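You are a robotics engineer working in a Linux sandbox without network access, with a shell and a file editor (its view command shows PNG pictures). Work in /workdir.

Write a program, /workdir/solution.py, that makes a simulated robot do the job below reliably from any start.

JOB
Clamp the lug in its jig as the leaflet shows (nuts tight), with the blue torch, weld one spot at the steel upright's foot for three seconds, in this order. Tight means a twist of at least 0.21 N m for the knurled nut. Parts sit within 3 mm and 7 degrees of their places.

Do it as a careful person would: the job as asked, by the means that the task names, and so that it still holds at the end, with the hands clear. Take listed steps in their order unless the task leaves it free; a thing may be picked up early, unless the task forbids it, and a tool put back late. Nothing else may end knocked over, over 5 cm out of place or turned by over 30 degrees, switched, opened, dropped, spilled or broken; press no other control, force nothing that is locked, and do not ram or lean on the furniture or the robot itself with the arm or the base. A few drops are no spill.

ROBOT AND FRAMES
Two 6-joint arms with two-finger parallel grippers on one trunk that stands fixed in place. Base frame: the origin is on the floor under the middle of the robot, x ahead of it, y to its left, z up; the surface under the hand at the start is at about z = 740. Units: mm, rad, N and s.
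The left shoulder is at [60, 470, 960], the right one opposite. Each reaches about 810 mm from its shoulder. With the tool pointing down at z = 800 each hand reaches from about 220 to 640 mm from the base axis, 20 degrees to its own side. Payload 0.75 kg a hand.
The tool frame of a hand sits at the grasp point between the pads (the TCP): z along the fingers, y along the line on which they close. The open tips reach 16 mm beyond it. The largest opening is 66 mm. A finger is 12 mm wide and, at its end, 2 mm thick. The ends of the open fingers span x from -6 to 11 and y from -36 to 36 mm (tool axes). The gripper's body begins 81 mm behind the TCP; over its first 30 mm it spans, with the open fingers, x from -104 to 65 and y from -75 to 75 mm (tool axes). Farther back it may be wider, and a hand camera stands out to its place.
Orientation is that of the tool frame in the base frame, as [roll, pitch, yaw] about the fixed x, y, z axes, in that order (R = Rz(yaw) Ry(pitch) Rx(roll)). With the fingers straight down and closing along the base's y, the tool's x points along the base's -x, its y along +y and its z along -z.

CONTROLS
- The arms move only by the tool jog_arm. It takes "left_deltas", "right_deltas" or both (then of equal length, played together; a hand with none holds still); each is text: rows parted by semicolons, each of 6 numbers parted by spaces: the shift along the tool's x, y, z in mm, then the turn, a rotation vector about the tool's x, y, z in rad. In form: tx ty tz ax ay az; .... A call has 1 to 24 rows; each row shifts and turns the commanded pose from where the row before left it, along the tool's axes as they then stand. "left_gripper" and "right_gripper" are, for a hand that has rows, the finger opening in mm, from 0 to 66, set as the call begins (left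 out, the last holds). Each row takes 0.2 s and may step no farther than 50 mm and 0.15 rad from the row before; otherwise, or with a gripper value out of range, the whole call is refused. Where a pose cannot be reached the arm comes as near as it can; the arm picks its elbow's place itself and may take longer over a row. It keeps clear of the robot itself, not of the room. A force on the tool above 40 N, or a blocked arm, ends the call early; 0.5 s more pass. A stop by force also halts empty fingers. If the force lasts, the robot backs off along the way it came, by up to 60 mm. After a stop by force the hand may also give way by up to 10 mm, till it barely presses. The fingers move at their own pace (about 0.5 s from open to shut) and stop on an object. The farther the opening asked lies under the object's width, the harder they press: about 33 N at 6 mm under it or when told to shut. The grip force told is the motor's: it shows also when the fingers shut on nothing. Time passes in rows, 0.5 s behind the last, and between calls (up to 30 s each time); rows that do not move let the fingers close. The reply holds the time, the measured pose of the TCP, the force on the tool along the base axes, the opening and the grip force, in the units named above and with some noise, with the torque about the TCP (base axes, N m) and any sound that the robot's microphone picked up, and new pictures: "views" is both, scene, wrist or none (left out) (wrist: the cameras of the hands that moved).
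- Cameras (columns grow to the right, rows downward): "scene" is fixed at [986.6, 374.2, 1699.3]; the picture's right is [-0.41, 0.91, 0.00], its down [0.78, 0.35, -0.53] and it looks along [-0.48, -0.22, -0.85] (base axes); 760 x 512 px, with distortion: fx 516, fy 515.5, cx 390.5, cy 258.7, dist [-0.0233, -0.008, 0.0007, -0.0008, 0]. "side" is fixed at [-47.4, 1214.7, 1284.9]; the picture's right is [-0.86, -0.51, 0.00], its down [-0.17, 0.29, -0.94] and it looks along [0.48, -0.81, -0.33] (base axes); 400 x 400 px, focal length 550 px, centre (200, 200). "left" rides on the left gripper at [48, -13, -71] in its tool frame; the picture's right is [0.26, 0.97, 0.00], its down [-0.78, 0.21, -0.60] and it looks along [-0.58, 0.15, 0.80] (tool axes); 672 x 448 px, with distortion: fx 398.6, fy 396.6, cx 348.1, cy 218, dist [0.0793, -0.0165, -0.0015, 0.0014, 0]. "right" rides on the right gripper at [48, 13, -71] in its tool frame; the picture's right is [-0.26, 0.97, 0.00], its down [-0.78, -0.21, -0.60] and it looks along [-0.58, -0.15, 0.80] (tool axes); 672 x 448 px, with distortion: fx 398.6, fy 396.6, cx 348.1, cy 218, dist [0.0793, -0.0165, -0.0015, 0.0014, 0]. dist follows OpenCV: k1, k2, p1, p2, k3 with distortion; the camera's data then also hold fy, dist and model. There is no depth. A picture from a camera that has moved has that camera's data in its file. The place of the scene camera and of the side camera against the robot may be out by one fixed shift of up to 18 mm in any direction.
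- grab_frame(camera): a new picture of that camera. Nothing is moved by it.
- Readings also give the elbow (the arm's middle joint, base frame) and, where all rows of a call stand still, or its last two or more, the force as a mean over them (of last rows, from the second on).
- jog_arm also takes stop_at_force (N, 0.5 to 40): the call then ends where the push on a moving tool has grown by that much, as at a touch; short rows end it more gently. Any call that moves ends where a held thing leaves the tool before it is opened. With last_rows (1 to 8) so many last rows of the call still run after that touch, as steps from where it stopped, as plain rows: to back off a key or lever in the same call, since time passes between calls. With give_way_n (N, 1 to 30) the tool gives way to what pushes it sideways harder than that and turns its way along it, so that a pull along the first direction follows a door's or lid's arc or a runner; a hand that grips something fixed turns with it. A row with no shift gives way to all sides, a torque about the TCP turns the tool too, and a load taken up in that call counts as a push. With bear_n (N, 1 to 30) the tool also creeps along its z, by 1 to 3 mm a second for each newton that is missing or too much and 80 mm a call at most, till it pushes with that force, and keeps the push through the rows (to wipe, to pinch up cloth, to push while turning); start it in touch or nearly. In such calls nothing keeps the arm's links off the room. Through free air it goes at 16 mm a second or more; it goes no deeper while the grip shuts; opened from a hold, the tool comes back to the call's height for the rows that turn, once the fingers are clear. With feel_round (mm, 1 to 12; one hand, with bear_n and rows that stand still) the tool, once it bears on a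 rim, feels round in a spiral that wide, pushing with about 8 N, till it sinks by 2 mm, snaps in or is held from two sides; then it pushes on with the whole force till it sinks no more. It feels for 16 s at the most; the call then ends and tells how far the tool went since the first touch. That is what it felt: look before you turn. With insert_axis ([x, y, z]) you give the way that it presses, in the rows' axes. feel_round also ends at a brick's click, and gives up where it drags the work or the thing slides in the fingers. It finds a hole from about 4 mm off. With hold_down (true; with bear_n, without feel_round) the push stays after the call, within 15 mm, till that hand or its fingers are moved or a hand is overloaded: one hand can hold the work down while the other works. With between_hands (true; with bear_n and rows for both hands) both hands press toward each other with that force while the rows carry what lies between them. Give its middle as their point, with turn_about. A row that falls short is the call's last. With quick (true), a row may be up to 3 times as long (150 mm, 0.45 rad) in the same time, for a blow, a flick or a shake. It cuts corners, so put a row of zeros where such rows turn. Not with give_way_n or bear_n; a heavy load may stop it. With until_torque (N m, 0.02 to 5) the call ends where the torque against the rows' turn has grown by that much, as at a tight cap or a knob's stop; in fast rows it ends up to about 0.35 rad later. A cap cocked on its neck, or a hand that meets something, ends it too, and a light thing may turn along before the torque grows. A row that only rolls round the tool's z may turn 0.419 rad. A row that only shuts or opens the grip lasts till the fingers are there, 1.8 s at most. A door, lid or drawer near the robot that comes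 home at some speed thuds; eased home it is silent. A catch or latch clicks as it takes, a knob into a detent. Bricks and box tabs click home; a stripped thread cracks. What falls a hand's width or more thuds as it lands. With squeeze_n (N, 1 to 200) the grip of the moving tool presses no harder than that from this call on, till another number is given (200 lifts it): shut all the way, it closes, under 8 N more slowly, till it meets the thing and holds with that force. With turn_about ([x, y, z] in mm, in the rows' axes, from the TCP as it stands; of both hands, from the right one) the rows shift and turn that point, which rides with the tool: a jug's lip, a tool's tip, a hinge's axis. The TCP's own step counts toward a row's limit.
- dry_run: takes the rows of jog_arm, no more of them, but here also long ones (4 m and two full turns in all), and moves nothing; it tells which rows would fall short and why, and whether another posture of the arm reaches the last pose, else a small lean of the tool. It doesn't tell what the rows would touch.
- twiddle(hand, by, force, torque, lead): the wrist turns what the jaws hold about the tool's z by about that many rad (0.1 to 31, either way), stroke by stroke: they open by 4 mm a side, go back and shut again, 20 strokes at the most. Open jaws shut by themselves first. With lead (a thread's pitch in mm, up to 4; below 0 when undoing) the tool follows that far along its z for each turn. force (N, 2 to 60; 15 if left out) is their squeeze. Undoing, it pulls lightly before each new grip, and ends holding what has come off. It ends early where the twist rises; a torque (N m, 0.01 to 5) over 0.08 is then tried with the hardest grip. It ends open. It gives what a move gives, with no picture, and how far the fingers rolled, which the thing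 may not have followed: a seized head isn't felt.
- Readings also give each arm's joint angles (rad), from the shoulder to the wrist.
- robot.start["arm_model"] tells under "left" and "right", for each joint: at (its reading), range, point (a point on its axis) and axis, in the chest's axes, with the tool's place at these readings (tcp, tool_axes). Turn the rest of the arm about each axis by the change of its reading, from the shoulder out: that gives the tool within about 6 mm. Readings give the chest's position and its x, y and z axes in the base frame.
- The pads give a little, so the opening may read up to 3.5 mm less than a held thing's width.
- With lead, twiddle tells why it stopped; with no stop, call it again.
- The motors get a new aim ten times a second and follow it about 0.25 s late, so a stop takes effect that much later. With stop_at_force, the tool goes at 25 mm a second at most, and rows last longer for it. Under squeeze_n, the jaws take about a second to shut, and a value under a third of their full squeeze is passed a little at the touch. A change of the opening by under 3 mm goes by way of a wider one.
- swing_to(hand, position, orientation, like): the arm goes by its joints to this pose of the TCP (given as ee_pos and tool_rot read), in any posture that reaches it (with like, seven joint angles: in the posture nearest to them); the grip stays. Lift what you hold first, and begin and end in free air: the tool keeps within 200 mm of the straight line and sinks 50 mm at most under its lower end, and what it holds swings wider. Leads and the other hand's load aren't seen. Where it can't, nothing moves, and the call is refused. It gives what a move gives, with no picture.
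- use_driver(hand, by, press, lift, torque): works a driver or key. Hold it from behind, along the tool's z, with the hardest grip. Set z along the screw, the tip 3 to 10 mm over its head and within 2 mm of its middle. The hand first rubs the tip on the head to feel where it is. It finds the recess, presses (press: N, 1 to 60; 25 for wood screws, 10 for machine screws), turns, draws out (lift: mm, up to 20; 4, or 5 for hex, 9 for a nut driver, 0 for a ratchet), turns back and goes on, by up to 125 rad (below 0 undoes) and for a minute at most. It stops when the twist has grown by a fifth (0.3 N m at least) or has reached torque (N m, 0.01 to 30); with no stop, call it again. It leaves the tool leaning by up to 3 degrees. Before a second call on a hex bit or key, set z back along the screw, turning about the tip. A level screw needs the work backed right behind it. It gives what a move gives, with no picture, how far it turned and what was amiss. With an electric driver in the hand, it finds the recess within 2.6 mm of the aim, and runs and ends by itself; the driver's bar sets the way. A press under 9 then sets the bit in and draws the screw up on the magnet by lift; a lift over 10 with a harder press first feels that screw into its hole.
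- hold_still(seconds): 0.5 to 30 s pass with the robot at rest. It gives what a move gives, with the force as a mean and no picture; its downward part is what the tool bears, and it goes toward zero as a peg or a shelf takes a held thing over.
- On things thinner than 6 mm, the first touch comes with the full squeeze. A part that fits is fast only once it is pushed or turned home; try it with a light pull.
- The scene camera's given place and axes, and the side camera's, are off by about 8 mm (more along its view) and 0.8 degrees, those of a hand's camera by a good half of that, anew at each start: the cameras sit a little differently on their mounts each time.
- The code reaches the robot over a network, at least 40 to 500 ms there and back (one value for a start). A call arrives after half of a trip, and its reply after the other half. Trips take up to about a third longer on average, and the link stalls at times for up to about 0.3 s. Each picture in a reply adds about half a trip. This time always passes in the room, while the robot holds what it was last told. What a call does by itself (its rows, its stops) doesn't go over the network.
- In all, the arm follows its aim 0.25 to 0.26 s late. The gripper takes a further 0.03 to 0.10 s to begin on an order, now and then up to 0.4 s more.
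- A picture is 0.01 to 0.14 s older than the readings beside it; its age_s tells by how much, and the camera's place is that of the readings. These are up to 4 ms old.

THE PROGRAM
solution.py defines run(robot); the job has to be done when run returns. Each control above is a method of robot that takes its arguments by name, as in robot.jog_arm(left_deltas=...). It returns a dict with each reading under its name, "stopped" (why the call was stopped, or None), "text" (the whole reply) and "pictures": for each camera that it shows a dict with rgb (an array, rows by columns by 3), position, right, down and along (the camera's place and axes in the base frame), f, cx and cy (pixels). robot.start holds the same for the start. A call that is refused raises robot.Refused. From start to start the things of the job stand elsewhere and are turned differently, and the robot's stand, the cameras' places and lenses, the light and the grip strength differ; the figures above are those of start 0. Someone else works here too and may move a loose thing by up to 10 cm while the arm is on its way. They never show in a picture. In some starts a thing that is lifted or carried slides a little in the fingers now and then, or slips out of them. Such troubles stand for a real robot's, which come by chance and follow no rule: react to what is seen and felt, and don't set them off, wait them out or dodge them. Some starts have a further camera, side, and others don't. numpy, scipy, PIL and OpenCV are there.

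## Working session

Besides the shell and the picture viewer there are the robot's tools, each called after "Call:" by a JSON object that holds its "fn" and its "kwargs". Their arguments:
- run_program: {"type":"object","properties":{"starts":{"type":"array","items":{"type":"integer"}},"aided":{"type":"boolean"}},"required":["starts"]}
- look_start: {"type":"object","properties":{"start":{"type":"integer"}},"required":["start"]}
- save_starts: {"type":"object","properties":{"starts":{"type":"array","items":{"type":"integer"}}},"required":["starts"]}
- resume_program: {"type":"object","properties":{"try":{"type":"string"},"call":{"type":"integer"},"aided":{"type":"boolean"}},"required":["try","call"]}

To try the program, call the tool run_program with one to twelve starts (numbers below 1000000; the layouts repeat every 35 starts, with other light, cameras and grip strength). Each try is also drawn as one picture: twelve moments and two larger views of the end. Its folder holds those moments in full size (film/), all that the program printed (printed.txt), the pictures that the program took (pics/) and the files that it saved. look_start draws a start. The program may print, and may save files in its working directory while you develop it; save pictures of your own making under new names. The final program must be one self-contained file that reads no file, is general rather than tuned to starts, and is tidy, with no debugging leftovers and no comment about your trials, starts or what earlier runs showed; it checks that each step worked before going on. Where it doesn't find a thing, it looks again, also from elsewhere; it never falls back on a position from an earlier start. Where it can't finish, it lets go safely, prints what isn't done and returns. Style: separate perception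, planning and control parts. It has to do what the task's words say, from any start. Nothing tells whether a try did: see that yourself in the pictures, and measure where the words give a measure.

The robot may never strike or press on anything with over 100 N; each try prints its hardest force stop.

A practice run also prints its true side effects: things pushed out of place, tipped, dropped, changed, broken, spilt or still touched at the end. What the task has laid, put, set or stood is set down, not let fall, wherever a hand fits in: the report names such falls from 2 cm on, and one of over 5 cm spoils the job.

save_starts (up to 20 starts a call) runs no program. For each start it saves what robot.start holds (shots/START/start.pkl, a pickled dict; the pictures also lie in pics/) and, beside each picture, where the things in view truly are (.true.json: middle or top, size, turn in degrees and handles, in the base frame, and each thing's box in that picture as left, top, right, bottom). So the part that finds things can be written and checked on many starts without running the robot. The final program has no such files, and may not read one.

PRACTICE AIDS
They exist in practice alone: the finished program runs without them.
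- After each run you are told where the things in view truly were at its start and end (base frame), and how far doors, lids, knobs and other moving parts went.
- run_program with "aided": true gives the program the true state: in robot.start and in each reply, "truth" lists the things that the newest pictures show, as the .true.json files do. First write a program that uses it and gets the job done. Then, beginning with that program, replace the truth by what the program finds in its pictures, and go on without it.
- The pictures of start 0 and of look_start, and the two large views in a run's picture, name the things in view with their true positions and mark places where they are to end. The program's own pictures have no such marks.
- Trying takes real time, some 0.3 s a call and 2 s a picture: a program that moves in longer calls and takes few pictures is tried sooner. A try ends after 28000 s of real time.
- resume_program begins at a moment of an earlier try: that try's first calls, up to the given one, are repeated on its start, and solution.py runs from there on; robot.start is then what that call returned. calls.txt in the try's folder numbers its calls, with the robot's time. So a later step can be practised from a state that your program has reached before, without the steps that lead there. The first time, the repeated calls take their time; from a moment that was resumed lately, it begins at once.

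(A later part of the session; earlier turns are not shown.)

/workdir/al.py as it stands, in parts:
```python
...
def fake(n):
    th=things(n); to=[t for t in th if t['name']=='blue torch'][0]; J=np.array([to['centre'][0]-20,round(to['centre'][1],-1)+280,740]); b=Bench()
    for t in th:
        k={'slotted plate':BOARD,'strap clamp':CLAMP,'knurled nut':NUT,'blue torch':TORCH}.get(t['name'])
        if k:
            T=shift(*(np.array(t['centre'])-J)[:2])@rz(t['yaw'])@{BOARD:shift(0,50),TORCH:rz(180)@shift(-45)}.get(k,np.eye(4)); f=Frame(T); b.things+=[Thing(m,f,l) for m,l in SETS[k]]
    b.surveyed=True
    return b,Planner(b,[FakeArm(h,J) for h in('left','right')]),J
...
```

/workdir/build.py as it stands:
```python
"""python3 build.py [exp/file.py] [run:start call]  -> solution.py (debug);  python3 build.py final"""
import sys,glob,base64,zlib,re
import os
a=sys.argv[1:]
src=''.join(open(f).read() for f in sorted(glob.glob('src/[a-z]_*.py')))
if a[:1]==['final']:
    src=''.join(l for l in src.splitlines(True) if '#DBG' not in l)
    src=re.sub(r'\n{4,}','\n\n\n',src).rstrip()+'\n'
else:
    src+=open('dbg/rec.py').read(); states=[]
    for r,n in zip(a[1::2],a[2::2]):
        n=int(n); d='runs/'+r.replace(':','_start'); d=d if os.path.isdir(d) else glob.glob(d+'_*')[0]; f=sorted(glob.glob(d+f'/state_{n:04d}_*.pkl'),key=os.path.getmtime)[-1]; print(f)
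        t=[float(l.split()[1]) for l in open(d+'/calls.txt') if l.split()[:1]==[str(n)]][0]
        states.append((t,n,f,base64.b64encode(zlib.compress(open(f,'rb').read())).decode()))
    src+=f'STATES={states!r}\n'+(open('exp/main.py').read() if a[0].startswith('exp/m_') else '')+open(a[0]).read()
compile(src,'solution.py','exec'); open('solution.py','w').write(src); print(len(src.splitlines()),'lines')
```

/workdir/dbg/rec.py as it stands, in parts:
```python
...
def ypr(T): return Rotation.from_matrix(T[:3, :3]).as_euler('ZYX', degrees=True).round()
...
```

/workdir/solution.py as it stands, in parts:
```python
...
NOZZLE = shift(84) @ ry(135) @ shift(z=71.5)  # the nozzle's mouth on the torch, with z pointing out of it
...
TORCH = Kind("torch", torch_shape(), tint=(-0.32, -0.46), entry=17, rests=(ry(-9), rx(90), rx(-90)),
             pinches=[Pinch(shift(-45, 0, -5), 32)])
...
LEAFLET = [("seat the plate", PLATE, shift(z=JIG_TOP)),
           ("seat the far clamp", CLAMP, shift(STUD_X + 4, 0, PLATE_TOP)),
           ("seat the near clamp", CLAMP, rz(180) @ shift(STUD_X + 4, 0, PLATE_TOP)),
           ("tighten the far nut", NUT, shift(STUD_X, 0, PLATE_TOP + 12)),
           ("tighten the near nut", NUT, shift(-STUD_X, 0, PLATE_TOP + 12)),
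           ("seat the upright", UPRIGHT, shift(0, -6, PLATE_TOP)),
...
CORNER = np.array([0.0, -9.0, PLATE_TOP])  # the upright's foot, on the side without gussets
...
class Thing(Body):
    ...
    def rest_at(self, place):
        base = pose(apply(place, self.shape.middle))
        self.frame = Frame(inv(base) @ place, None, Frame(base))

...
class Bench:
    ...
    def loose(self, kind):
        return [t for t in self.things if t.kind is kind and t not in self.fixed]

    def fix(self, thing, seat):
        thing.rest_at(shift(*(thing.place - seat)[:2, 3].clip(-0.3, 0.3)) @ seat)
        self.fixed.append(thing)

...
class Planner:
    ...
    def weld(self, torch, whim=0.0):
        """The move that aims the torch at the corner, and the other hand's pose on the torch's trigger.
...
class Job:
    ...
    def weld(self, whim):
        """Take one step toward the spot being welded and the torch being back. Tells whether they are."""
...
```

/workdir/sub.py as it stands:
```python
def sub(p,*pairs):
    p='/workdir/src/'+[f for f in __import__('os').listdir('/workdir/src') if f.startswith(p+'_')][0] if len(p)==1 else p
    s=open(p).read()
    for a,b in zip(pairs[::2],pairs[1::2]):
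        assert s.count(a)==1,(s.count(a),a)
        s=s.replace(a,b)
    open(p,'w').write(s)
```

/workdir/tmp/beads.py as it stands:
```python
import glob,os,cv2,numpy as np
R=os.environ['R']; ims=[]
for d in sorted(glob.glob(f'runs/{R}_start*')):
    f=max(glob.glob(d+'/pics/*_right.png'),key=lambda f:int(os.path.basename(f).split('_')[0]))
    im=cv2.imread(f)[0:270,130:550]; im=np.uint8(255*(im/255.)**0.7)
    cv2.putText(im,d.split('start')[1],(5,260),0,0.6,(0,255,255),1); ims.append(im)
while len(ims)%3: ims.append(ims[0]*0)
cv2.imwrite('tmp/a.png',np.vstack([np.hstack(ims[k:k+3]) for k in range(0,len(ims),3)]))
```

View /workdir/tmp/a.png

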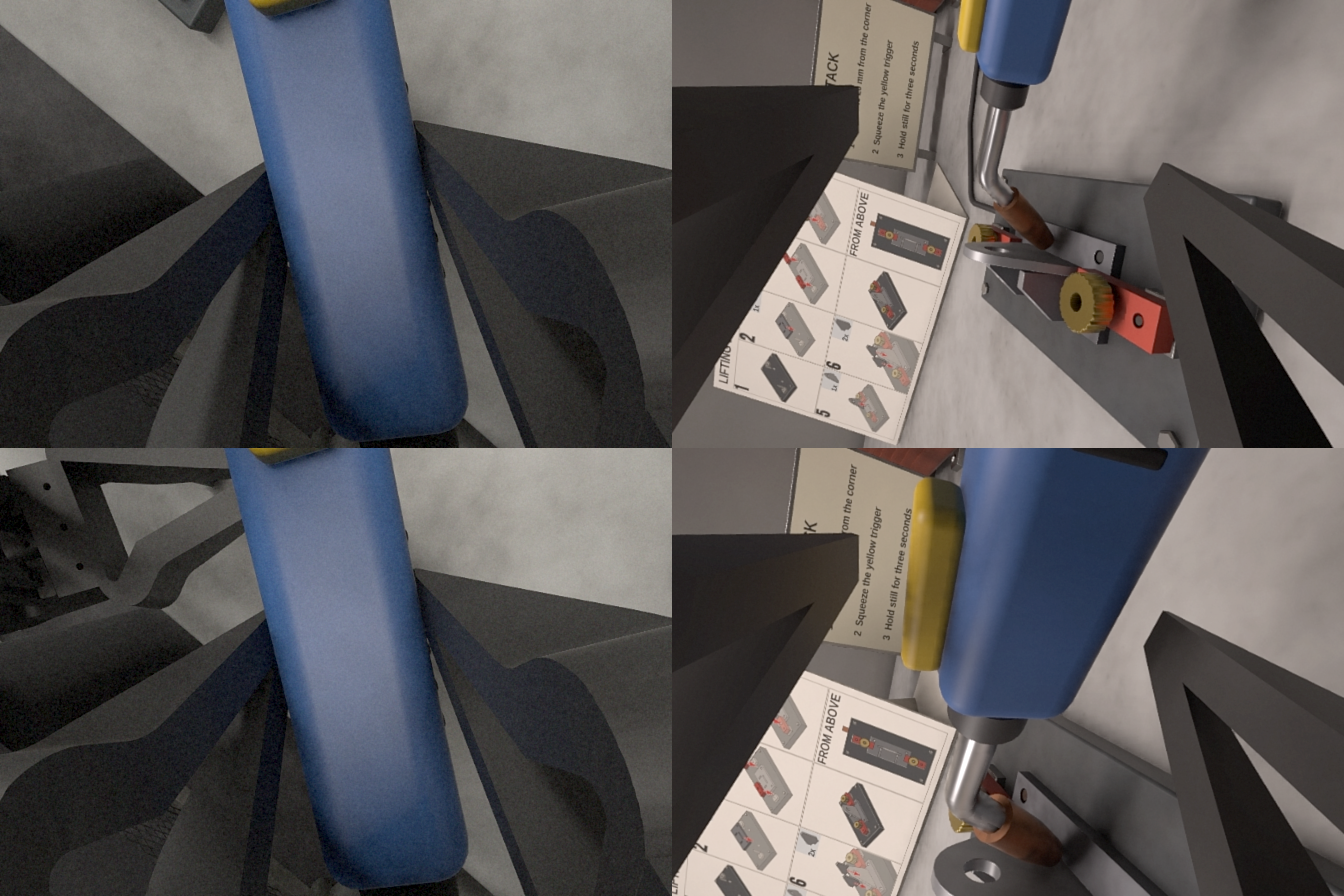

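```bash
cd /workdir; cat > tmp/x.py <<'EOF'
from sub import sub
sub('j', '''            standoff = np.linalg.norm((torch.place @ NOZZLE)[:3, 3] - CORNER)
            if abs(standoff - STANDOFF) > 5.5:
''', '''            along, *across = (torch.place @ NOZZLE)[:3, 3] - CORNER
            standoff = np.hypot(*across)
            if abs(standoff - STANDOFF) > 5.5 or abs(along) > 12:
''')
sub('g','STANDOFF = 13.0','STANDOFF = 12.0')
EOF
python3 - < tmp/x.py; python3 build.py final; python3 -c "import solution"; diff solution.py final_v1.py; cp -r src src_v2; cp solution.py final_v2.py; cat tmp/plan.py; cat > tmp/x.py <<'EOF'
from al import *
for n in (0,17,15,2,9,19,1):
    b,p,J=fake(n)
    for _,kind,seat in LEAFLET: 
        t=b.loose(kind)[0]; t.rest_at(seat); b.fix(t,seat)
    out=[]
    for STANDOFF in (13.,12.):
        m,s=p.weld(b.loose(TORCH)[0]); out.append((round(float(m.cost),2),ypr(m.goal)))
    print(n,J,out)
EOF
python3 - < tmp/x.py
```

```text
2353 lines
1214c1214
< STANDOFF = 12.0  # from the nozzle to the corner
---
> STANDOFF = 13.0  # from the nozzle to the corner
2239,2241c2239,2240
<             along, *across = (torch.place @ NOZZLE)[:3, 3] - CORNER
<             standoff = np.hypot(*across)
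<             if abs(standoff - STANDOFF) > 5.5 or abs(along) > 12:
---
>             standoff = np.linalg.norm((torch.place @ NOZZLE)[:3, 3] - CORNER)
>             if abs(standoff - STANDOFF) > 5.5:
from al import *
import os
for n in eval(os.environ.get('N','range(35)')):
    b,P,J=fake(n); t0=time.time(); out=[]
    for _,kind,seat in LEAFLET:
        try:
            for att in range(4):
                m=P.next_move(b.loose(kind),seat,0); T=m.goal@m.grasp; h=''
                if m.final:
                    m.arm.held=m.thing; h='' if P.viewpoint(P.arms[m.arm is P.arms[0]],m.arm,[T,shift(z=kind.entry+25)@T,backed(T,35)],Thing(kind,Frame(shift(z=kind.entry)@m.goal))) is not None else '?'; m.arm.held=None
                out.append('%s%s%s%.0f%s:%.2f%s%s'%(kind.name[0],str(kind.pinches.index(m.pinch) or '')+('~%d'%m.askew if m.askew else ''),m.arm.hand[0].upper(),np.degrees(np.arccos(np.clip(-T[2,2],-1,1))),'f' if T[2,0]>0.01 else '',min(.99,m.arm.calibration.margin(T,m.thing.place@m.grasp)),h,' ' if m.final else ">")); m.thing.rest_at(m.goal)
                if m.final: b.fixed.append(m.thing); break
            if kind is NUT: a,g=P.strokes(m.thing,0); out.append('(%s%.0f/%d) '%(a.hand[0].upper(),np.degrees(np.arccos(np.clip(-g[0][2,2],-1,1))),6*len(g)-6))
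        except Trouble as e: out.append('FAIL-'+kind.name+' ')
    try: m,s=P.weld(b.loose(TORCH)[0]); out.append('w%.2f'%m.cost)
    except Trouble: out.append('FAIL-weld')
    print(n,J[:2],''.join(out).replace(':0.',':'),'%.0fs'%(time.time()-t0),flush=True)
0 [495.  20. 740.] [(0.27, array([70.,  5., 15.])), (0.27, array([70.,  5., 15.]))]
17 [445.  20. 740.] [(0.26, array([75.,  5., 20.])), (0.26, array([75.,  5., 20.]))]
15 [445. -30. 740.] [(0.36, array([70., 15., 15.])), (0.36, array([70., 15., 15.]))]
2 [445. -80. 740.] [(0.84, array([60., 10.,  5.])), (0.84, array([60., 10.,  5.]))]
9 [545.  20. 740.] [(0.46, array([60., 10., 10.])), (0.46, array([60., 10., 10.]))]
19 [545. -80. 740.] [(1.27, array([45., 10., 10.])), (1.27, array([45., 10., 10.]))]
1 [495. -30. 740.] [(0.55, array([55., 10.,  5.])), (0.55, array([55., 10.,  5.]))]
```

Call:
{"fn": "run_program", "kwargs": {"starts": [1401,1404,1407,1410,1413,1416,1419,1422,1425,1428,1431,1434], "aided": false}}

```text
start 1401: the program ran to its end; ended at 1876 s after 935 calls; force stops 0; side effects: none; picture: runs/045_start1401/film.png
truly, at the start (base frame, mm): slotted plate middle [412.0, 336.0, 764.0], turned -73.0 degrees; steel upright middle [485.0, 422.0, 785.0], turned 17.0 degrees; gusset middle [503.0, 365.0, 771.0], turned -73.0 degrees; strap clamp middle [518.0, 177.0, 746.0], turned 28.0 degrees; gusset middle [521.0, 307.0, 771.0], turned -73.0 degrees; strap clamp middle [596.0, 125.0, 746.0], turned -117.0 degrees; knurled nut middle [381.0, -325.0, 749.0], turned 106.0 degrees; knurled nut middle [458.0, -470.0, 749.0], turned -28.0 degrees; blue torch middle [515.0, -311.0, 796.0], turned -90.0 degrees; blue torch trigger middle [515.0, -310.0, 835.0], slid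 to -0.0 (shut 0.0, open 5.0); slotted board middle [460.0, 351.0, 750.0], turned -73.0 degrees
truly, at the end (base frame, mm): slotted plate middle [495.0, -30.0, 764.0], turned 0.0 degrees; steel upright middle [495.0, -36.0, 796.0], turned 0.0 degrees; gusset middle [520.0, -17.0, 782.0], turned 0.0 degrees; strap clamp middle [572.0, -30.0, 774.0], turned 0.0 degrees; gusset middle [470.0, -17.0, 782.0], turned 0.0 degrees; strap clamp middle [418.0, -30.0, 774.0], turned -180.0 degrees; knurled nut middle [568.0, -30.0, 789.0], turned -168.0 degrees; knurled nut middle [422.0, -30.0, 789.0], turned -34.0 degrees; blue torch middle [516.0, -312.0, 796.0], turned -90.0 degrees; blue torch trigger middle [516.0, -312.0, 835.0], slid to -0.0 (shut 0.0, open 5.0); slotted board middle [460.0, 350.0, 750.0], turned -72.0 degrees; blue torch hose middle [665.0, -464.0, 756.0]
truly, parts that move: blue torch trigger slides from 0 (shut) to 5 (open) mm: -0 at the start, -0 to 5.1 on the way, -0 at the end; tack welder switch turns from 0 (shut) to 90 (open) degrees: 90 at the start, 90 to 90 on the way, 90 at the end
Done: seat the plate.
Done: seat the far clamp.
Trouble: the clamp slipped out of the fingers.
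Done: seat the near clamp.
The nut met a twist of 0.40 N m in 4 hard strokes.
Done: tighten the far nut.
The nut met a twist of 0.55 N m in 4 hard strokes.
Done: tighten the near nut.
Done: seat the upright.
Done: seat the far gusset.
Done: seat the near gusset.
Done: look the parts over.
Done: reseat the upright if it has shifted.
Done: reseat the far gusset if it has shifted.
Done: reseat the near gusset if it has shifted.
The nozzle is 14 mm from the corner.
The trigger was held for 3.1 s.
Done: weld the spot and put the torch back.

start 1404: the program ran to its end; ended at 1931 s after 967 calls; force stops 0; side effects: none; picture: runs/045_start1404/film.png
truly, at the start (base frame, mm): slotted plate middle [442.0, 354.0, 764.0], turned -78.0 degrees; steel upright middle [523.0, 433.0, 785.0], turned 12.0 degrees; gusset middle [536.0, 374.0, 771.0], turned -78.0 degrees; strap clamp middle [565.0, 139.0, 746.0], turned -129.0 degrees; gusset middle [549.0, 315.0, 771.0], turned -78.0 degrees; strap clamp middle [651.0, 71.0, 746.0], turned -133.0 degrees; knurled nut middle [346.0, -262.0, 749.0], turned -117.0 degrees; knurled nut middle [421.0, -440.0, 749.0], turned 150.0 degrees; blue torch middle [515.0, -311.0, 796.0], turned -90.0 degrees; blue torch trigger middle [515.0, -310.0, 835.0], slid to -0.0 (shut 0.0, open 5.0)
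truly, at the end (base frame, mm): slotted plate middle [495.0, -30.0, 764.0], turned 0.0 degrees; steel upright middle [495.0, -36.0, 796.0], turned 0.0 degrees; gusset middle [470.0, -17.0, 782.0], turned 1.0 degrees; strap clamp middle [572.0, -30.0, 774.0], turned 0.0 degrees; gusset middle [520.0, -17.0, 782.0], turned 0.0 degrees; strap clamp middle [419.0, -30.0, 774.0], turned 180.0 degrees; knurled nut middle [568.0, -30.0, 789.0], turned 175.0 degrees; knurled nut middle [422.0, -30.0, 789.0], turned 153.0 degrees; blue torch middle [516.0, -312.0, 796.0], turned -90.0 degrees; blue torch trigger middle [516.0, -311.0, 835.0], slid to -0.0 (shut 0.0, open 5.0); slotted board middle [491.0, 364.0, 750.0], turned -78.0 degrees; blue torch hose middle [665.0, -464.0, 756.0]
truly, parts that move: blue torch trigger slides from 0 (shut) to 5 (open) mm: -0 at the start, -0 to 5.1 on the way, -0 at the end; tack welder switch turns from 0 (shut) to 90 (open) degrees: 90 at the start, 90 to 90 on the way, 90 at the end
Done: seat the plate.
Done: seat the far clamp.
Done: seat the near clamp.
Trouble: the nut has moved.
The nut met a twist of 0.38 N m in 4 hard strokes.
Done: tighten the far nut.
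The nut met a twist of 0.40 N m in 4 hard strokes.
Done: tighten the near nut.
Done: seat the upright.
Trouble: the gusset has slid too far in the fingers.
Done: seat the far gusset.
Done: seat the near gusset.
Done: look the parts over.
Done: reseat the upright if it has shifted.
Done: reseat the far gusset if it has shifted.
Done: reseat the near gusset if it has shifted.
The nozzle is 12 mm from the corner.
The trigger was held for 3.3 s.
Done: weld the spot and put the torch back.

start 1407: the program ran to its end; ended at 2111 s after 1045 calls; force stops 0; side effects: none; picture: runs/045_start1407/film.png
truly, at the start (base frame, mm): slotted plate middle [451.0, 396.0, 764.0], turned -104.0 degrees; steel upright middle [557.0, 431.0, 785.0], turned -14.0 degrees; gusset middle [544.0, 373.0, 771.0], turned -104.0 degrees; strap clamp middle [468.0, 92.0, 746.0], turned 34.0 degrees; gusset middle [530.0, 314.0, 771.0], turned -104.0 degrees; strap clamp middle [642.0, 52.0, 746.0], turned -53.0 degrees; knurled nut middle [371.0, -326.0, 749.0], turned 152.0 degrees; knurled nut middle [380.0, -402.0, 749.0], turned -22.0 degrees; blue torch middle [515.0, -310.0, 796.0], turned -90.0 degrees; blue torch trigger middle [515.0, -310.0, 835.0], slid to -0.0 (shut 0.0, open 5.0); slotted board middle [499.0, 384.0, 750.0], turned -104.0 degrees
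truly, at the end (base frame, mm): slotted plate middle [495.0, -30.0, 764.0], turned 0.0 degrees; steel upright middle [495.0, -36.0, 796.0], turned 180.0 degrees; gusset middle [470.0, -17.0, 782.0], turned 0.0 degrees; strap clamp middle [572.0, -30.0, 774.0], turned 0.0 degrees; gusset middle [520.0, -17.0, 782.0], turned 0.0 degrees; strap clamp middle [418.0, -29.0, 774.0], turned -177.0 degrees; knurled nut middle [568.0, -30.0, 789.0], turned -108.0 degrees; knurled nut middle [422.0, -30.0, 789.0], turned -21.0 degrees; blue torch middle [516.0, -310.0, 796.0], turned -90.0 degrees; blue torch trigger middle [516.0, -309.0, 835.0], slid to -0.0 (shut 0.0, open 5.0); slotted board middle [499.0, 384.0, 750.0], turned -104.0 degrees; blue torch hose middle [664.0, -464.0, 756.0]
truly, parts that move: blue torch trigger slides from 0 (shut) to 5 (open) mm: -0 at the start, -0 to 5.1 on the way, -0 at the end; tack welder switch turns from 0 (shut) to 90 (open) degrees: 90 at the start, 90 to 90 on the way, 90 at the end
Done: seat the plate.
Done: seat the far clamp.
Done: seat the near clamp.
The nut met a twist of 0.48 N m in 4 hard strokes.
Done: tighten the far nut.
The nut met a twist of 0.51 N m in 4 hard strokes.
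Done: tighten the near nut.
Done: seat the upright.
Done: seat the far gusset.
Done: seat the near gusset.
Done: look the parts over.
Done: reseat the upright if it has shifted.
Done: reseat the far gusset if it has shifted.
Done: reseat the near gusset if it has shifted.
The nozzle is 14 mm from the corner.
The trigger was held for 3.3 s.
Done: weld the spot and put the torch back.

start 1410: the program ran to its end; ended at 2502 s after 1099 calls; force stops 0; side effects: none; picture: runs/045_start1410/film.png
truly, at the start (base frame, mm): slotted plate middle [511.0, 382.0, 764.0], turned -117.0 degrees; steel upright middle [623.0, 391.0, 785.0], turned -27.0 degrees; gusset middle [596.0, 338.0, 771.0], turned -117.0 degrees; strap clamp middle [490.0, 146.0, 746.0], turned -47.0 degrees; gusset middle [569.0, 284.0, 771.0], turned -117.0 degrees; strap clamp middle [656.0, 155.0, 746.0], turned 14.0 degrees; knurled nut middle [343.0, -355.0, 749.0], turned 151.0 degrees; knurled nut middle [357.0, -493.0, 749.0], turned -8.0 degrees; blue torch middle [515.0, -310.0, 796.0], turned -90.0 degrees; blue torch trigger middle [515.0, -310.0, 835.0], slid to -0.0 (shut 0.0, open 5.0)
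truly, at the end (base frame, mm): slotted plate middle [495.0, -30.0, 764.0], turned 0.0 degrees; steel upright middle [495.0, -35.0, 796.0], turned 0.0 degrees; gusset middle [520.0, -17.0, 782.0], turned 1.0 degrees; strap clamp middle [572.0, -30.0, 774.0], turned 3.0 degrees; gusset middle [470.0, -17.0, 782.0], turned 0.0 degrees; strap clamp middle [418.0, -30.0, 774.0], turned 179.0 degrees; knurled nut middle [422.0, -30.0, 789.0], turned 76.0 degrees; knurled nut middle [568.0, -30.0, 789.0], turned 100.0 degrees; blue torch middle [514.0, -311.0, 796.0], turned -90.0 degrees; blue torch trigger middle [514.0, -310.0, 835.0], slid to -0.0 (shut 0.0, open 5.0); slotted board middle [553.0, 359.0, 750.0], turned -118.0 degrees; blue torch hose middle [668.0, -460.0, 756.0]
truly, parts that move: blue torch trigger slides from 0 (shut) to 5 (open) mm: -0 at the start, -0 to 5 on the way, -0 at the end; tack welder switch turns from 0 (shut) to 90 (open) degrees: 90 at the start, 90 to 90 on the way, 90 at the end
Done: seat the plate.
Done: seat the far clamp.
Trouble: the clamp has moved.
Done: seat the near clamp.
The nut met a twist of 0.33 N m in 4 hard strokes.
Done: tighten the far nut.
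The nut met a twist of 0.33 N m in 4 hard strokes.
Done: tighten the near nut.
Done: seat the upright.
Done: seat the far gusset.
Done: seat the near gusset.
Done: look the parts over.
Done: reseat the upright if it has shifted.
Done: reseat the far gusset if it has shifted.
Done: reseat the near gusset if it has shifted.
The nozzle is 10 mm from the corner.
The trigger was held for 3.3 s.
Done: weld the spot and put the torch back.

start 1413: the program ran to its end; ended at 2365 s after 1073 calls; force stops 0; side effects: none; picture: runs/045_start1413/film.png
truly, at the start (base frame, mm): slotted plate middle [408.0, 260.0, 764.0], turned -54.0 degrees; steel upright middle [450.0, 364.0, 785.0], turned 36.0 degrees; gusset middle [486.0, 315.0, 771.0], turned -54.0 degrees; strap clamp middle [374.0, 49.0, 746.0], turned 27.0 degrees; gusset middle [521.0, 267.0, 771.0], turned -54.0 degrees; strap clamp middle [567.0, 43.0, 746.0], turned -79.0 degrees; knurled nut middle [323.0, -348.0, 749.0], turned 130.0 degrees; knurled nut middle [299.0, -439.0, 749.0], turned 120.0 degrees; blue torch middle [465.0, -360.0, 796.0], turned -90.0 degrees; blue torch trigger middle [465.0, -360.0, 835.0], slid to -0.0 (shut 0.0, open 5.0); slotted board middle [449.0, 289.0, 750.0], turned -54.0 degrees
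truly, at the end (base frame, mm): slotted plate middle [446.0, -80.0, 764.0], turned 0.0 degrees; steel upright middle [445.0, -85.0, 796.0], turned 0.0 degrees; gusset middle [471.0, -67.0, 782.0], turned 0.0 degrees; strap clamp middle [522.0, -80.0, 774.0], turned -1.0 degrees; gusset middle [421.0, -66.0, 782.0], turned 0.0 degrees; strap clamp middle [368.0, -79.0, 774.0], turned -180.0 degrees; knurled nut middle [518.0, -80.0, 789.0], turned -112.0 degrees; knurled nut middle [372.0, -80.0, 789.0], turned 61.0 degrees; blue torch middle [466.0, -361.0, 796.0], turned -90.0 degrees; blue torch trigger middle [466.0, -360.0, 835.0], slid to -0.0 (shut 0.0, open 5.0); slotted board middle [448.0, 289.0, 750.0], turned -54.0 degrees; blue torch hose middle [614.0, -514.0, 756.0]
truly, parts that move: blue torch trigger slides from 0 (shut) to 5 (open) mm: -0 at the start, -0 to 5.1 on the way, -0 at the end; tack welder switch turns from 0 (shut) to 90 (open) degrees: 90 at the start, 90 to 90 on the way, 90 at the end
Done: seat the plate.
Done: seat the far clamp.
Done: seat the near clamp.
The nut met a twist of 0.37 N m in 4 hard strokes.
Done: tighten the far nut.
The nut met a twist of 0.56 N m in 4 hard strokes.
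Done: tighten the near nut.
Done: seat the upright.
Done: seat the far gusset.
Done: seat the near gusset.
Done: look the parts over.
Done: reseat the upright if it has shifted.
Done: reseat the far gusset if it has shifted.
Done: reseat the near gusset if it has shifted.
The nozzle is 14 mm from the corner.
The trigger was held for 3.4 s.
Done: weld the spot and put the torch back.

start 1416: the program ran to its end; ended at 2008 s after 1128 calls; force stops 0; side effects: none; picture: runs/045_start1416/film.png
truly, at the start (base frame, mm): slotted plate middle [473.0, 332.0, 764.0], turned -84.0 degrees; steel upright middle [561.0, 402.0, 785.0], turned 6.0 degrees; gusset middle [568.0, 342.0, 771.0], turned -84.0 degrees; strap clamp middle [415.0, 59.0, 746.0], turned 67.0 degrees; gusset middle [575.0, 283.0, 771.0], turned -84.0 degrees; strap clamp middle [595.0, 37.0, 746.0], turned -170.0 degrees; knurled nut middle [371.0, -264.0, 749.0], turned -76.0 degrees; knurled nut middle [369.0, -411.0, 749.0], turned -38.0 degrees; blue torch middle [465.0, -361.0, 796.0], turned -90.0 degrees; blue torch trigger middle [465.0, -360.0, 835.0], slid to -0.0 (shut 0.0, open 5.0)
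truly, at the end (base frame, mm): slotted plate middle [445.0, -80.0, 764.0], turned 0.0 degrees; steel upright middle [445.0, -86.0, 796.0], turned 0.0 degrees; gusset middle [420.0, -67.0, 782.0], turned 0.0 degrees; strap clamp middle [522.0, -81.0, 774.0], turned 0.0 degrees; gusset middle [470.0, -67.0, 782.0], turned 0.0 degrees; strap clamp middle [368.0, -80.0, 774.0], turned -180.0 degrees; knurled nut middle [518.0, -80.0, 789.0], turned -58.0 degrees; knurled nut middle [372.0, -80.0, 789.0], turned -38.0 degrees; blue torch middle [465.0, -363.0, 796.0], turned -90.0 degrees; blue torch trigger middle [465.0, -363.0, 835.0], slid to -0.0 (shut 0.0, open 5.0); slotted board middle [522.0, 338.0, 750.0], turned -84.0 degrees; blue torch hose middle [615.0, -514.0, 756.0]
truly, parts that move: blue torch trigger slides from 0 (shut) to 5 (open) mm: -0 at the start, -0 to 5.1 on the way, -0 at the end; tack welder switch turns from 0 (shut) to 90 (open) degrees: 90 at the start, 90 to 90 on the way, 90 at the end
Done: seat the plate.
Done: seat the far clamp.
Done: seat the near clamp.
The nut met a twist of 0.55 N m in 4 hard strokes.
Done: tighten the far nut.
The nut met a twist of 0.40 N m in 4 hard strokes.
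Done: tighten the near nut.
Done: seat the upright.
Done: seat the far gusset.
Done: seat the near gusset.
Done: look the parts over.
Done: reseat the upright if it has shifted.
Done: reseat the far gusset if it has shifted.
Done: reseat the near gusset if it has shifted.
The nozzle is 14 mm from the corner.
The trigger was held for 3.2 s.
Done: weld the spot and put the torch back.

start 1419: the program ran to its end; ended at 3002 s after 1488 calls; force stops 0; side effects: none; picture: runs/045_start1419/film.png
truly, at the start (base frame, mm): slotted plate middle [495.0, 312.0, 764.0], turned -68.0 degrees; steel upright middle [562.0, 403.0, 785.0], turned 22.0 degrees; gusset middle [584.0, 347.0, 771.0], turned -68.0 degrees; strap clamp middle [435.0, 100.0, 746.0], turned 56.0 degrees; gusset middle [607.0, 291.0, 771.0], turned -68.0 degrees; strap clamp middle [571.0, 105.0, 746.0], turned -60.0 degrees; knurled nut middle [416.0, -406.0, 749.0], turned 135.0 degrees; knurled nut middle [506.0, -590.0, 749.0], turned -157.0 degrees; blue torch middle [565.0, -361.0, 796.0], turned -90.0 degrees; blue torch trigger middle [565.0, -360.0, 835.0], slid to -0.0 (shut 0.0, open 5.0); slotted board middle [542.0, 330.0, 750.0], turned -68.0 degrees
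truly, at the end (base frame, mm): slotted plate middle [545.0, -80.0, 764.0], turned 0.0 degrees; steel upright middle [545.0, -86.0, 796.0], turned 180.0 degrees; gusset middle [571.0, -67.0, 782.0], turned 0.0 degrees; strap clamp middle [622.0, -80.0, 774.0], turned 2.0 degrees; gusset middle [520.0, -67.0, 782.0], turned 2.0 degrees; strap clamp middle [468.0, -80.0, 774.0], turned -180.0 degrees; knurled nut middle [618.0, -80.0, 789.0], turned 66.0 degrees; knurled nut middle [472.0, -80.0, 789.0], turned 109.0 degrees; blue torch middle [566.0, -361.0, 796.0], turned -90.0 degrees; blue torch trigger middle [566.0, -361.0, 835.0], slid to -0.0 (shut 0.0, open 5.0); slotted board middle [540.0, 329.0, 750.0], turned -68.0 degrees
truly, parts that move: blue torch trigger slides from 0 (shut) to 5 (open) mm: -0 at the start, -0 to 5.1 on the way, -0 at the end; tack welder switch turns from 0 (shut) to 90 (open) degrees: 90 at the start, 90 to 90 on the way, 90 at the end
Done: seat the plate.
Done: seat the far clamp.
Done: seat the near clamp.
The nut met a twist of 0.45 N m in 4 hard strokes.
Done: tighten the far nut.
The nut met a twist of 0.44 N m in 4 hard strokes.
Done: tighten the near nut.
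Done: seat the upright.
Trouble: the gusset has moved.
Trouble: the gusset does not rest on its seat.
Trouble: the gusset has moved.
Trouble: the gusset has moved.
Trouble: the gusset does not rest on its seat.
Trouble: the gusset has slid too far in the fingers.
Done: seat the far gusset.
Done: seat the near gusset.
Done: look the parts over.
Done: reseat the upright if it has shifted.
Done: reseat the far gusset if it has shifted.
Done: reseat the near gusset if it has shifted.
The nozzle is 11 mm from the corner.
The trigger was held for 3.2 s.
Done: weld the spot and put the torch back.

start 1422: the program ran to its end; ended at 1923 s after 1013 calls; force stops 0; side effects: none; picture: runs/045_start1422/film.png
truly, at the start (base frame, mm): slotted plate middle [439.0, 277.0, 764.0], turned -88.0 degrees; steel upright middle [532.0, 341.0, 785.0], turned 2.0 degrees; gusset middle [535.0, 281.0, 771.0], turned -88.0 degrees; strap clamp middle [317.0, 181.0, 746.0], turned -14.0 degrees; gusset middle [537.0, 221.0, 771.0], turned -88.0 degrees; strap clamp middle [426.0, 121.0, 746.0], turned -178.0 degrees; knurled nut middle [329.0, -236.0, 749.0], turned -151.0 degrees; knurled nut middle [308.0, -339.0, 749.0], turned -8.0 degrees; blue torch middle [465.0, -260.0, 796.0], turned -90.0 degrees; slotted board middle [489.0, 279.0, 750.0], turned -88.0 degrees; blue torch trigger middle [465.0, -260.0, 835.0], slid to -0.0 (shut 0.0, open 5.0); leaflet middle [758.0, 344.0, 873.0], turned -80.0 degrees
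truly, at the end (base frame, mm): slotted plate middle [445.0, 20.0, 764.0], turned 0.0 degrees; steel upright middle [445.0, 14.0, 796.0], turned 0.0 degrees; gusset middle [420.0, 33.0, 782.0], turned 0.0 degrees; strap clamp middle [521.0, 20.0, 774.0], turned 1.0 degrees; gusset middle [470.0, 33.0, 782.0], turned 0.0 degrees; strap clamp middle [368.0, 20.0, 774.0], turned 180.0 degrees; knurled nut middle [518.0, 20.0, 789.0], turned -93.0 degrees; knurled nut middle [372.0, 20.0, 789.0], turned -171.0 degrees; blue torch middle [465.0, -260.0, 796.0], turned -90.0 degrees; blue torch trigger middle [465.0, -260.0, 835.0], slid to -0.0 (shut 0.0, open 5.0); slotted board middle [489.0, 281.0, 750.0], turned -88.0 degrees; blue torch hose middle [614.0, -413.0, 756.0]
truly, parts that move: blue torch trigger slides from 0 (shut) to 5 (open) mm: -0 at the start, -0 to 5 on the way, -0 at the end; tack welder switch turns from 0 (shut) to 90 (open) degrees: 90 at the start, 90 to 90 on the way, 90 at the end
Done: seat the plate.
Done: seat the far clamp.
Trouble: the clamp has moved.
Done: seat the near clamp.
The nut met a twist of 0.31 N m in 4 hard strokes.
Done: tighten the far nut.
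The nut met a twist of 0.27 N m in 4 hard strokes.
Done: tighten the near nut.
Done: seat the upright.
Done: seat the far gusset.
Done: seat the near gusset.
Done: look the parts over.
Done: reseat the upright if it has shifted.
Done: reseat the far gusset if it has shifted.
Done: reseat the near gusset if it has shifted.
The nozzle is 13 mm from the corner.
The trigger was held for 3.5 s.
Done: weld the spot and put the torch back.

start 1425: the program ran to its end; ended at 1848 s after 886 calls; force stops 0; side effects: none; picture: runs/045_start1425/film.png
truly, at the start (base frame, mm): slotted plate middle [455.0, 449.0, 764.0], turned -123.0 degrees; steel upright middle [567.0, 448.0, 785.0], turned -33.0 degrees; gusset middle [536.0, 397.0, 771.0], turned -123.0 degrees; strap clamp middle [303.0, 144.0, 746.0], turned -148.0 degrees; gusset middle [503.0, 347.0, 771.0], turned -123.0 degrees; strap clamp middle [404.0, 150.0, 746.0], turned 34.0 degrees; knurled nut middle [362.0, -94.0, 749.0], turned -23.0 degrees; knurled nut middle [324.0, -238.0, 749.0], turned -14.0 degrees; blue torch middle [465.0, -260.0, 796.0], turned -90.0 degrees; slotted board middle [497.0, 422.0, 750.0], turned -123.0 degrees; blue torch trigger middle [465.0, -260.0, 835.0], slid to -0.0 (shut 0.0, open 5.0); leaflet middle [830.0, 266.0, 873.0], turned -83.0 degrees
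truly, at the end (base frame, mm): slotted plate middle [445.0, 20.0, 764.0], turned 0.0 degrees; steel upright middle [446.0, 14.0, 796.0], turned 0.0 degrees; gusset middle [421.0, 33.0, 782.0], turned 0.0 degrees; strap clamp middle [522.0, 20.0, 774.0], turned 1.0 degrees; gusset middle [470.0, 33.0, 782.0], turned 0.0 degrees; strap clamp middle [368.0, 20.0, 774.0], turned 179.0 degrees; knurled nut middle [518.0, 20.0, 789.0], turned -44.0 degrees; knurled nut middle [372.0, 20.0, 789.0], turned 161.0 degrees; blue torch middle [466.0, -262.0, 796.0], turned -90.0 degrees; blue torch trigger middle [466.0, -261.0, 835.0], slid to -0.0 (shut 0.0, open 5.0); slotted board middle [496.0, 421.0, 750.0], turned -122.0 degrees; blue torch hose middle [614.0, -414.0, 756.0]
truly, parts that move: blue torch trigger slides from 0 (shut) to 5 (open) mm: -0 at the start, -0 to 5.1 on the way, -0 at the end; tack welder switch turns from 0 (shut) to 90 (open) degrees: 90 at the start, 90 to 90 on the way, 90 at the end
Trouble: the plate slipped out of the fingers.
Done: seat the plate.
Done: seat the far clamp.
Done: seat the near clamp.
The nut met a twist of 0.43 N m in 4 hard strokes.
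Done: tighten the far nut.
The nut met a twist of 0.37 N m in 4 hard strokes.
Done: tighten the near nut.
Done: seat the upright.
Done: seat the far gusset.
Done: seat the near gusset.
Done: look the parts over.
Done: reseat the upright if it has shifted.
Done: reseat the far gusset if it has shifted.
Done: reseat the near gusset if it has shifted.
The nozzle is 15 mm from the corner.
The trigger was held for 3.2 s.
Done: weld the spot and put the torch back.

start 1428: the program ran to its end; ended at 1969 s after 998 calls; force stops 0; side effects: none; picture: runs/045_start1428/film.png
truly, at the start (base frame, mm): slotted plate middle [562.0, 434.0, 764.0], turned -129.0 degrees; steel upright middle [673.0, 421.0, 785.0], turned -39.0 degrees; gusset middle [636.0, 374.0, 771.0], turned -129.0 degrees; strap clamp middle [375.0, 138.0, 746.0], turned 128.0 degrees; gusset middle [599.0, 327.0, 771.0], turned -129.0 degrees; strap clamp middle [563.0, 151.0, 746.0], turned 125.0 degrees; knurled nut middle [380.0, -141.0, 749.0], turned 94.0 degrees; knurled nut middle [384.0, -300.0, 749.0], turned -139.0 degrees; blue torch middle [515.0, -261.0, 796.0], turned -90.0 degrees; blue torch trigger middle [515.0, -260.0, 835.0], slid to -0.0 (shut 0.0, open 5.0); slotted board middle [601.0, 403.0, 750.0], turned -129.0 degrees
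truly, at the end (base frame, mm): slotted plate middle [495.0, 20.0, 764.0], turned 0.0 degrees; steel upright middle [495.0, 14.0, 796.0], turned 0.0 degrees; gusset middle [520.0, 32.0, 782.0], turned 0.0 degrees; strap clamp middle [572.0, 20.0, 774.0], turned 3.0 degrees; gusset middle [470.0, 33.0, 782.0], turned 0.0 degrees; strap clamp middle [418.0, 20.0, 774.0], turned 180.0 degrees; knurled nut middle [568.0, 20.0, 789.0], turned 82.0 degrees; knurled nut middle [422.0, 20.0, 789.0], turned 131.0 degrees; blue torch middle [516.0, -261.0, 796.0], turned -90.0 degrees; blue torch trigger middle [516.0, -260.0, 835.0], slid to -0.0 (shut 0.0, open 5.0); slotted board middle [599.0, 403.0, 750.0], turned -129.0 degrees; blue torch hose middle [665.0, -413.0, 756.0]
truly, parts that move: blue torch trigger slides from 0 (shut) to 5 (open) mm: -0 at the start, -0 to 5 on the way, -0 at the end; tack welder switch turns from 0 (shut) to 90 (open) degrees: 90 at the start, 90 to 90 on the way, 90 at the end
Done: seat the plate.
Done: seat the far clamp.
Done: seat the near clamp.
The nut met a twist of 0.37 N m in 4 hard strokes.
Done: tighten the far nut.
The nut met a twist of 0.37 N m in 4 hard strokes.
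Done: tighten the near nut.
Done: seat the upright.
Done: seat the far gusset.
Done: seat the near gusset.
Done: look the parts over.
Done: reseat the upright if it has shifted.
Done: reseat the far gusset if it has shifted.
Done: reseat the near gusset if it has shifted.
The nozzle is 16 mm from the corner.
The trigger was held for 3.4 s.
Done: weld the spot and put the torch back.

start 1431: the program ran to its end; ended at 2059 s after 1042 calls; force stops 0; side effects: none; picture: runs/045_start1431/film.png
truly, at the start (base frame, mm): slotted plate middle [409.0, 306.0, 764.0], turned -83.0 degrees; steel upright middle [496.0, 378.0, 785.0], turned 7.0 degrees; gusset middle [504.0, 318.0, 771.0], turned -83.0 degrees; strap clamp middle [381.0, 174.0, 746.0], turned -177.0 degrees; gusset middle [512.0, 259.0, 771.0], turned -83.0 degrees; strap clamp middle [571.0, 80.0, 746.0], turned 3.0 degrees; knurled nut middle [400.0, -241.0, 749.0], turned 145.0 degrees; knurled nut middle [327.0, -488.0, 749.0], turned 12.0 degrees; blue torch middle [465.0, -361.0, 796.0], turned -90.0 degrees; blue torch trigger middle [465.0, -360.0, 835.0], slid to -0.0 (shut 0.0, open 5.0); slotted board middle [459.0, 313.0, 750.0], turned -83.0 degrees
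truly, at the end (base frame, mm): slotted plate middle [445.0, -80.0, 764.0], turned 0.0 degrees; steel upright middle [445.0, -86.0, 796.0], turned 0.0 degrees; gusset middle [420.0, -68.0, 782.0], turned 0.0 degrees; strap clamp middle [522.0, -80.0, 774.0], turned 2.0 degrees; gusset middle [470.0, -67.0, 782.0], turned 0.0 degrees; strap clamp middle [368.0, -80.0, 774.0], turned -180.0 degrees; knurled nut middle [372.0, -80.0, 789.0], turned -117.0 degrees; knurled nut middle [518.0, -80.0, 789.0], turned -93.0 degrees; blue torch middle [464.0, -362.0, 796.0], turned -90.0 degrees; blue torch trigger middle [464.0, -361.0, 835.0], slid to -0.0 (shut 0.0, open 5.0); slotted board middle [458.0, 313.0, 750.0], turned -83.0 degrees; blue torch hose middle [614.0, -514.0, 756.0]
truly, parts that move: blue torch trigger slides from 0 (shut) to 5 (open) mm: -0 at the start, -0 to 5.1 on the way, -0 at the end; tack welder switch turns from 0 (shut) to 90 (open) degrees: 90 at the start, 90 to 90 on the way, 90 at the end
Done: seat the plate.
Trouble: the clamp has moved.
Done: seat the far clamp.
Done: seat the near clamp.
The nut met a twist of 0.48 N m in 4 hard strokes.
Done: tighten the far nut.
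The nut met a twist of 0.52 N m in 4 hard strokes.
Done: tighten the near nut.
Done: seat the upright.
Done: seat the far gusset.
Done: seat the near gusset.
Done: look the parts over.
Done: reseat the upright if it has shifted.
Done: reseat the far gusset if it has shifted.
Done: reseat the near gusset if it has shifted.
The nozzle is 10 mm from the corner.
The trigger was held for 3.5 s.
Done: weld the spot and put the torch back.

start 1434: the program ran to its end; ended at 1693 s after 851 calls; force stops 0; side effects: none; picture: runs/045_start1434/film.png
truly, at the start (base frame, mm): slotted plate middle [339.0, 407.0, 764.0], turned -89.0 degrees; steel upright middle [433.0, 469.0, 785.0], turned 1.0 degrees; gusset middle [435.0, 409.0, 771.0], turned -89.0 degrees; strap clamp middle [374.0, 239.0, 746.0], turned -45.0 degrees; gusset middle [436.0, 349.0, 771.0], turned -89.0 degrees; strap clamp middle [383.0, 158.0, 746.0], turned 111.0 degrees; knurled nut middle [366.0, -111.0, 749.0], turned 141.0 degrees; knurled nut middle [321.0, -212.0, 749.0], turned -9.0 degrees; blue torch middle [465.0, -260.0, 796.0], turned -90.0 degrees; slotted board middle [389.0, 408.0, 750.0], turned -89.0 degrees; leaflet middle [729.0, 332.0, 873.0], turned -102.0 degrees; blue torch trigger middle [465.0, -260.0, 835.0], slid to -0.0 (shut 0.0, open 5.0)
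truly, at the end (base frame, mm): slotted plate middle [445.0, 20.0, 764.0], turned 0.0 degrees; steel upright middle [445.0, 14.0, 796.0], turned -180.0 degrees; gusset middle [470.0, 33.0, 782.0], turned 0.0 degrees; strap clamp middle [368.0, 21.0, 774.0], turned -180.0 degrees; gusset middle [420.0, 33.0, 782.0], turned 1.0 degrees; strap clamp middle [522.0, 21.0, 774.0], turned -3.0 degrees; knurled nut middle [518.0, 20.0, 789.0], turned 175.0 degrees; knurled nut middle [372.0, 20.0, 789.0], turned -178.0 degrees; blue torch middle [466.0, -262.0, 796.0], turned -90.0 degrees; slotted board middle [389.0, 408.0, 750.0], turned -89.0 degrees; blue torch trigger middle [466.0, -261.0, 835.0], slid to -0.0 (shut 0.0, open 5.0); blue torch hose middle [615.0, -414.0, 756.0]
truly, parts that move: blue torch trigger slides from 0 (shut) to 5 (open) mm: -0 at the start, -0 to 5.1 on the way, -0 at the end; tack welder switch turns from 0 (shut) to 90 (open) degrees: 90 at the start, 90 to 90 on the way, 90 at the end
Done: seat the plate.
Done: seat the far clamp.
Done: seat the near clamp.
Trouble: the nut slipped out of the fingers.
The nut met a twist of 0.55 N m in 4 hard strokes.
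Done: tighten the far nut.
The nut met a twist of 0.53 N m in 4 hard strokes.
Done: tighten the near nut.
Done: seat the upright.
Done: seat the far gusset.
Done: seat the near gusset.
Done: look the parts over.
Done: reseat the upright if it has shifted.
Done: reseat the far gusset if it has shifted.
Done: reseat the near gusset if it has shifted.
The nozzle is 14 mm from the corner.
The trigger was held for 3.2 s.
Done: weld the spot and put the torch back.
```

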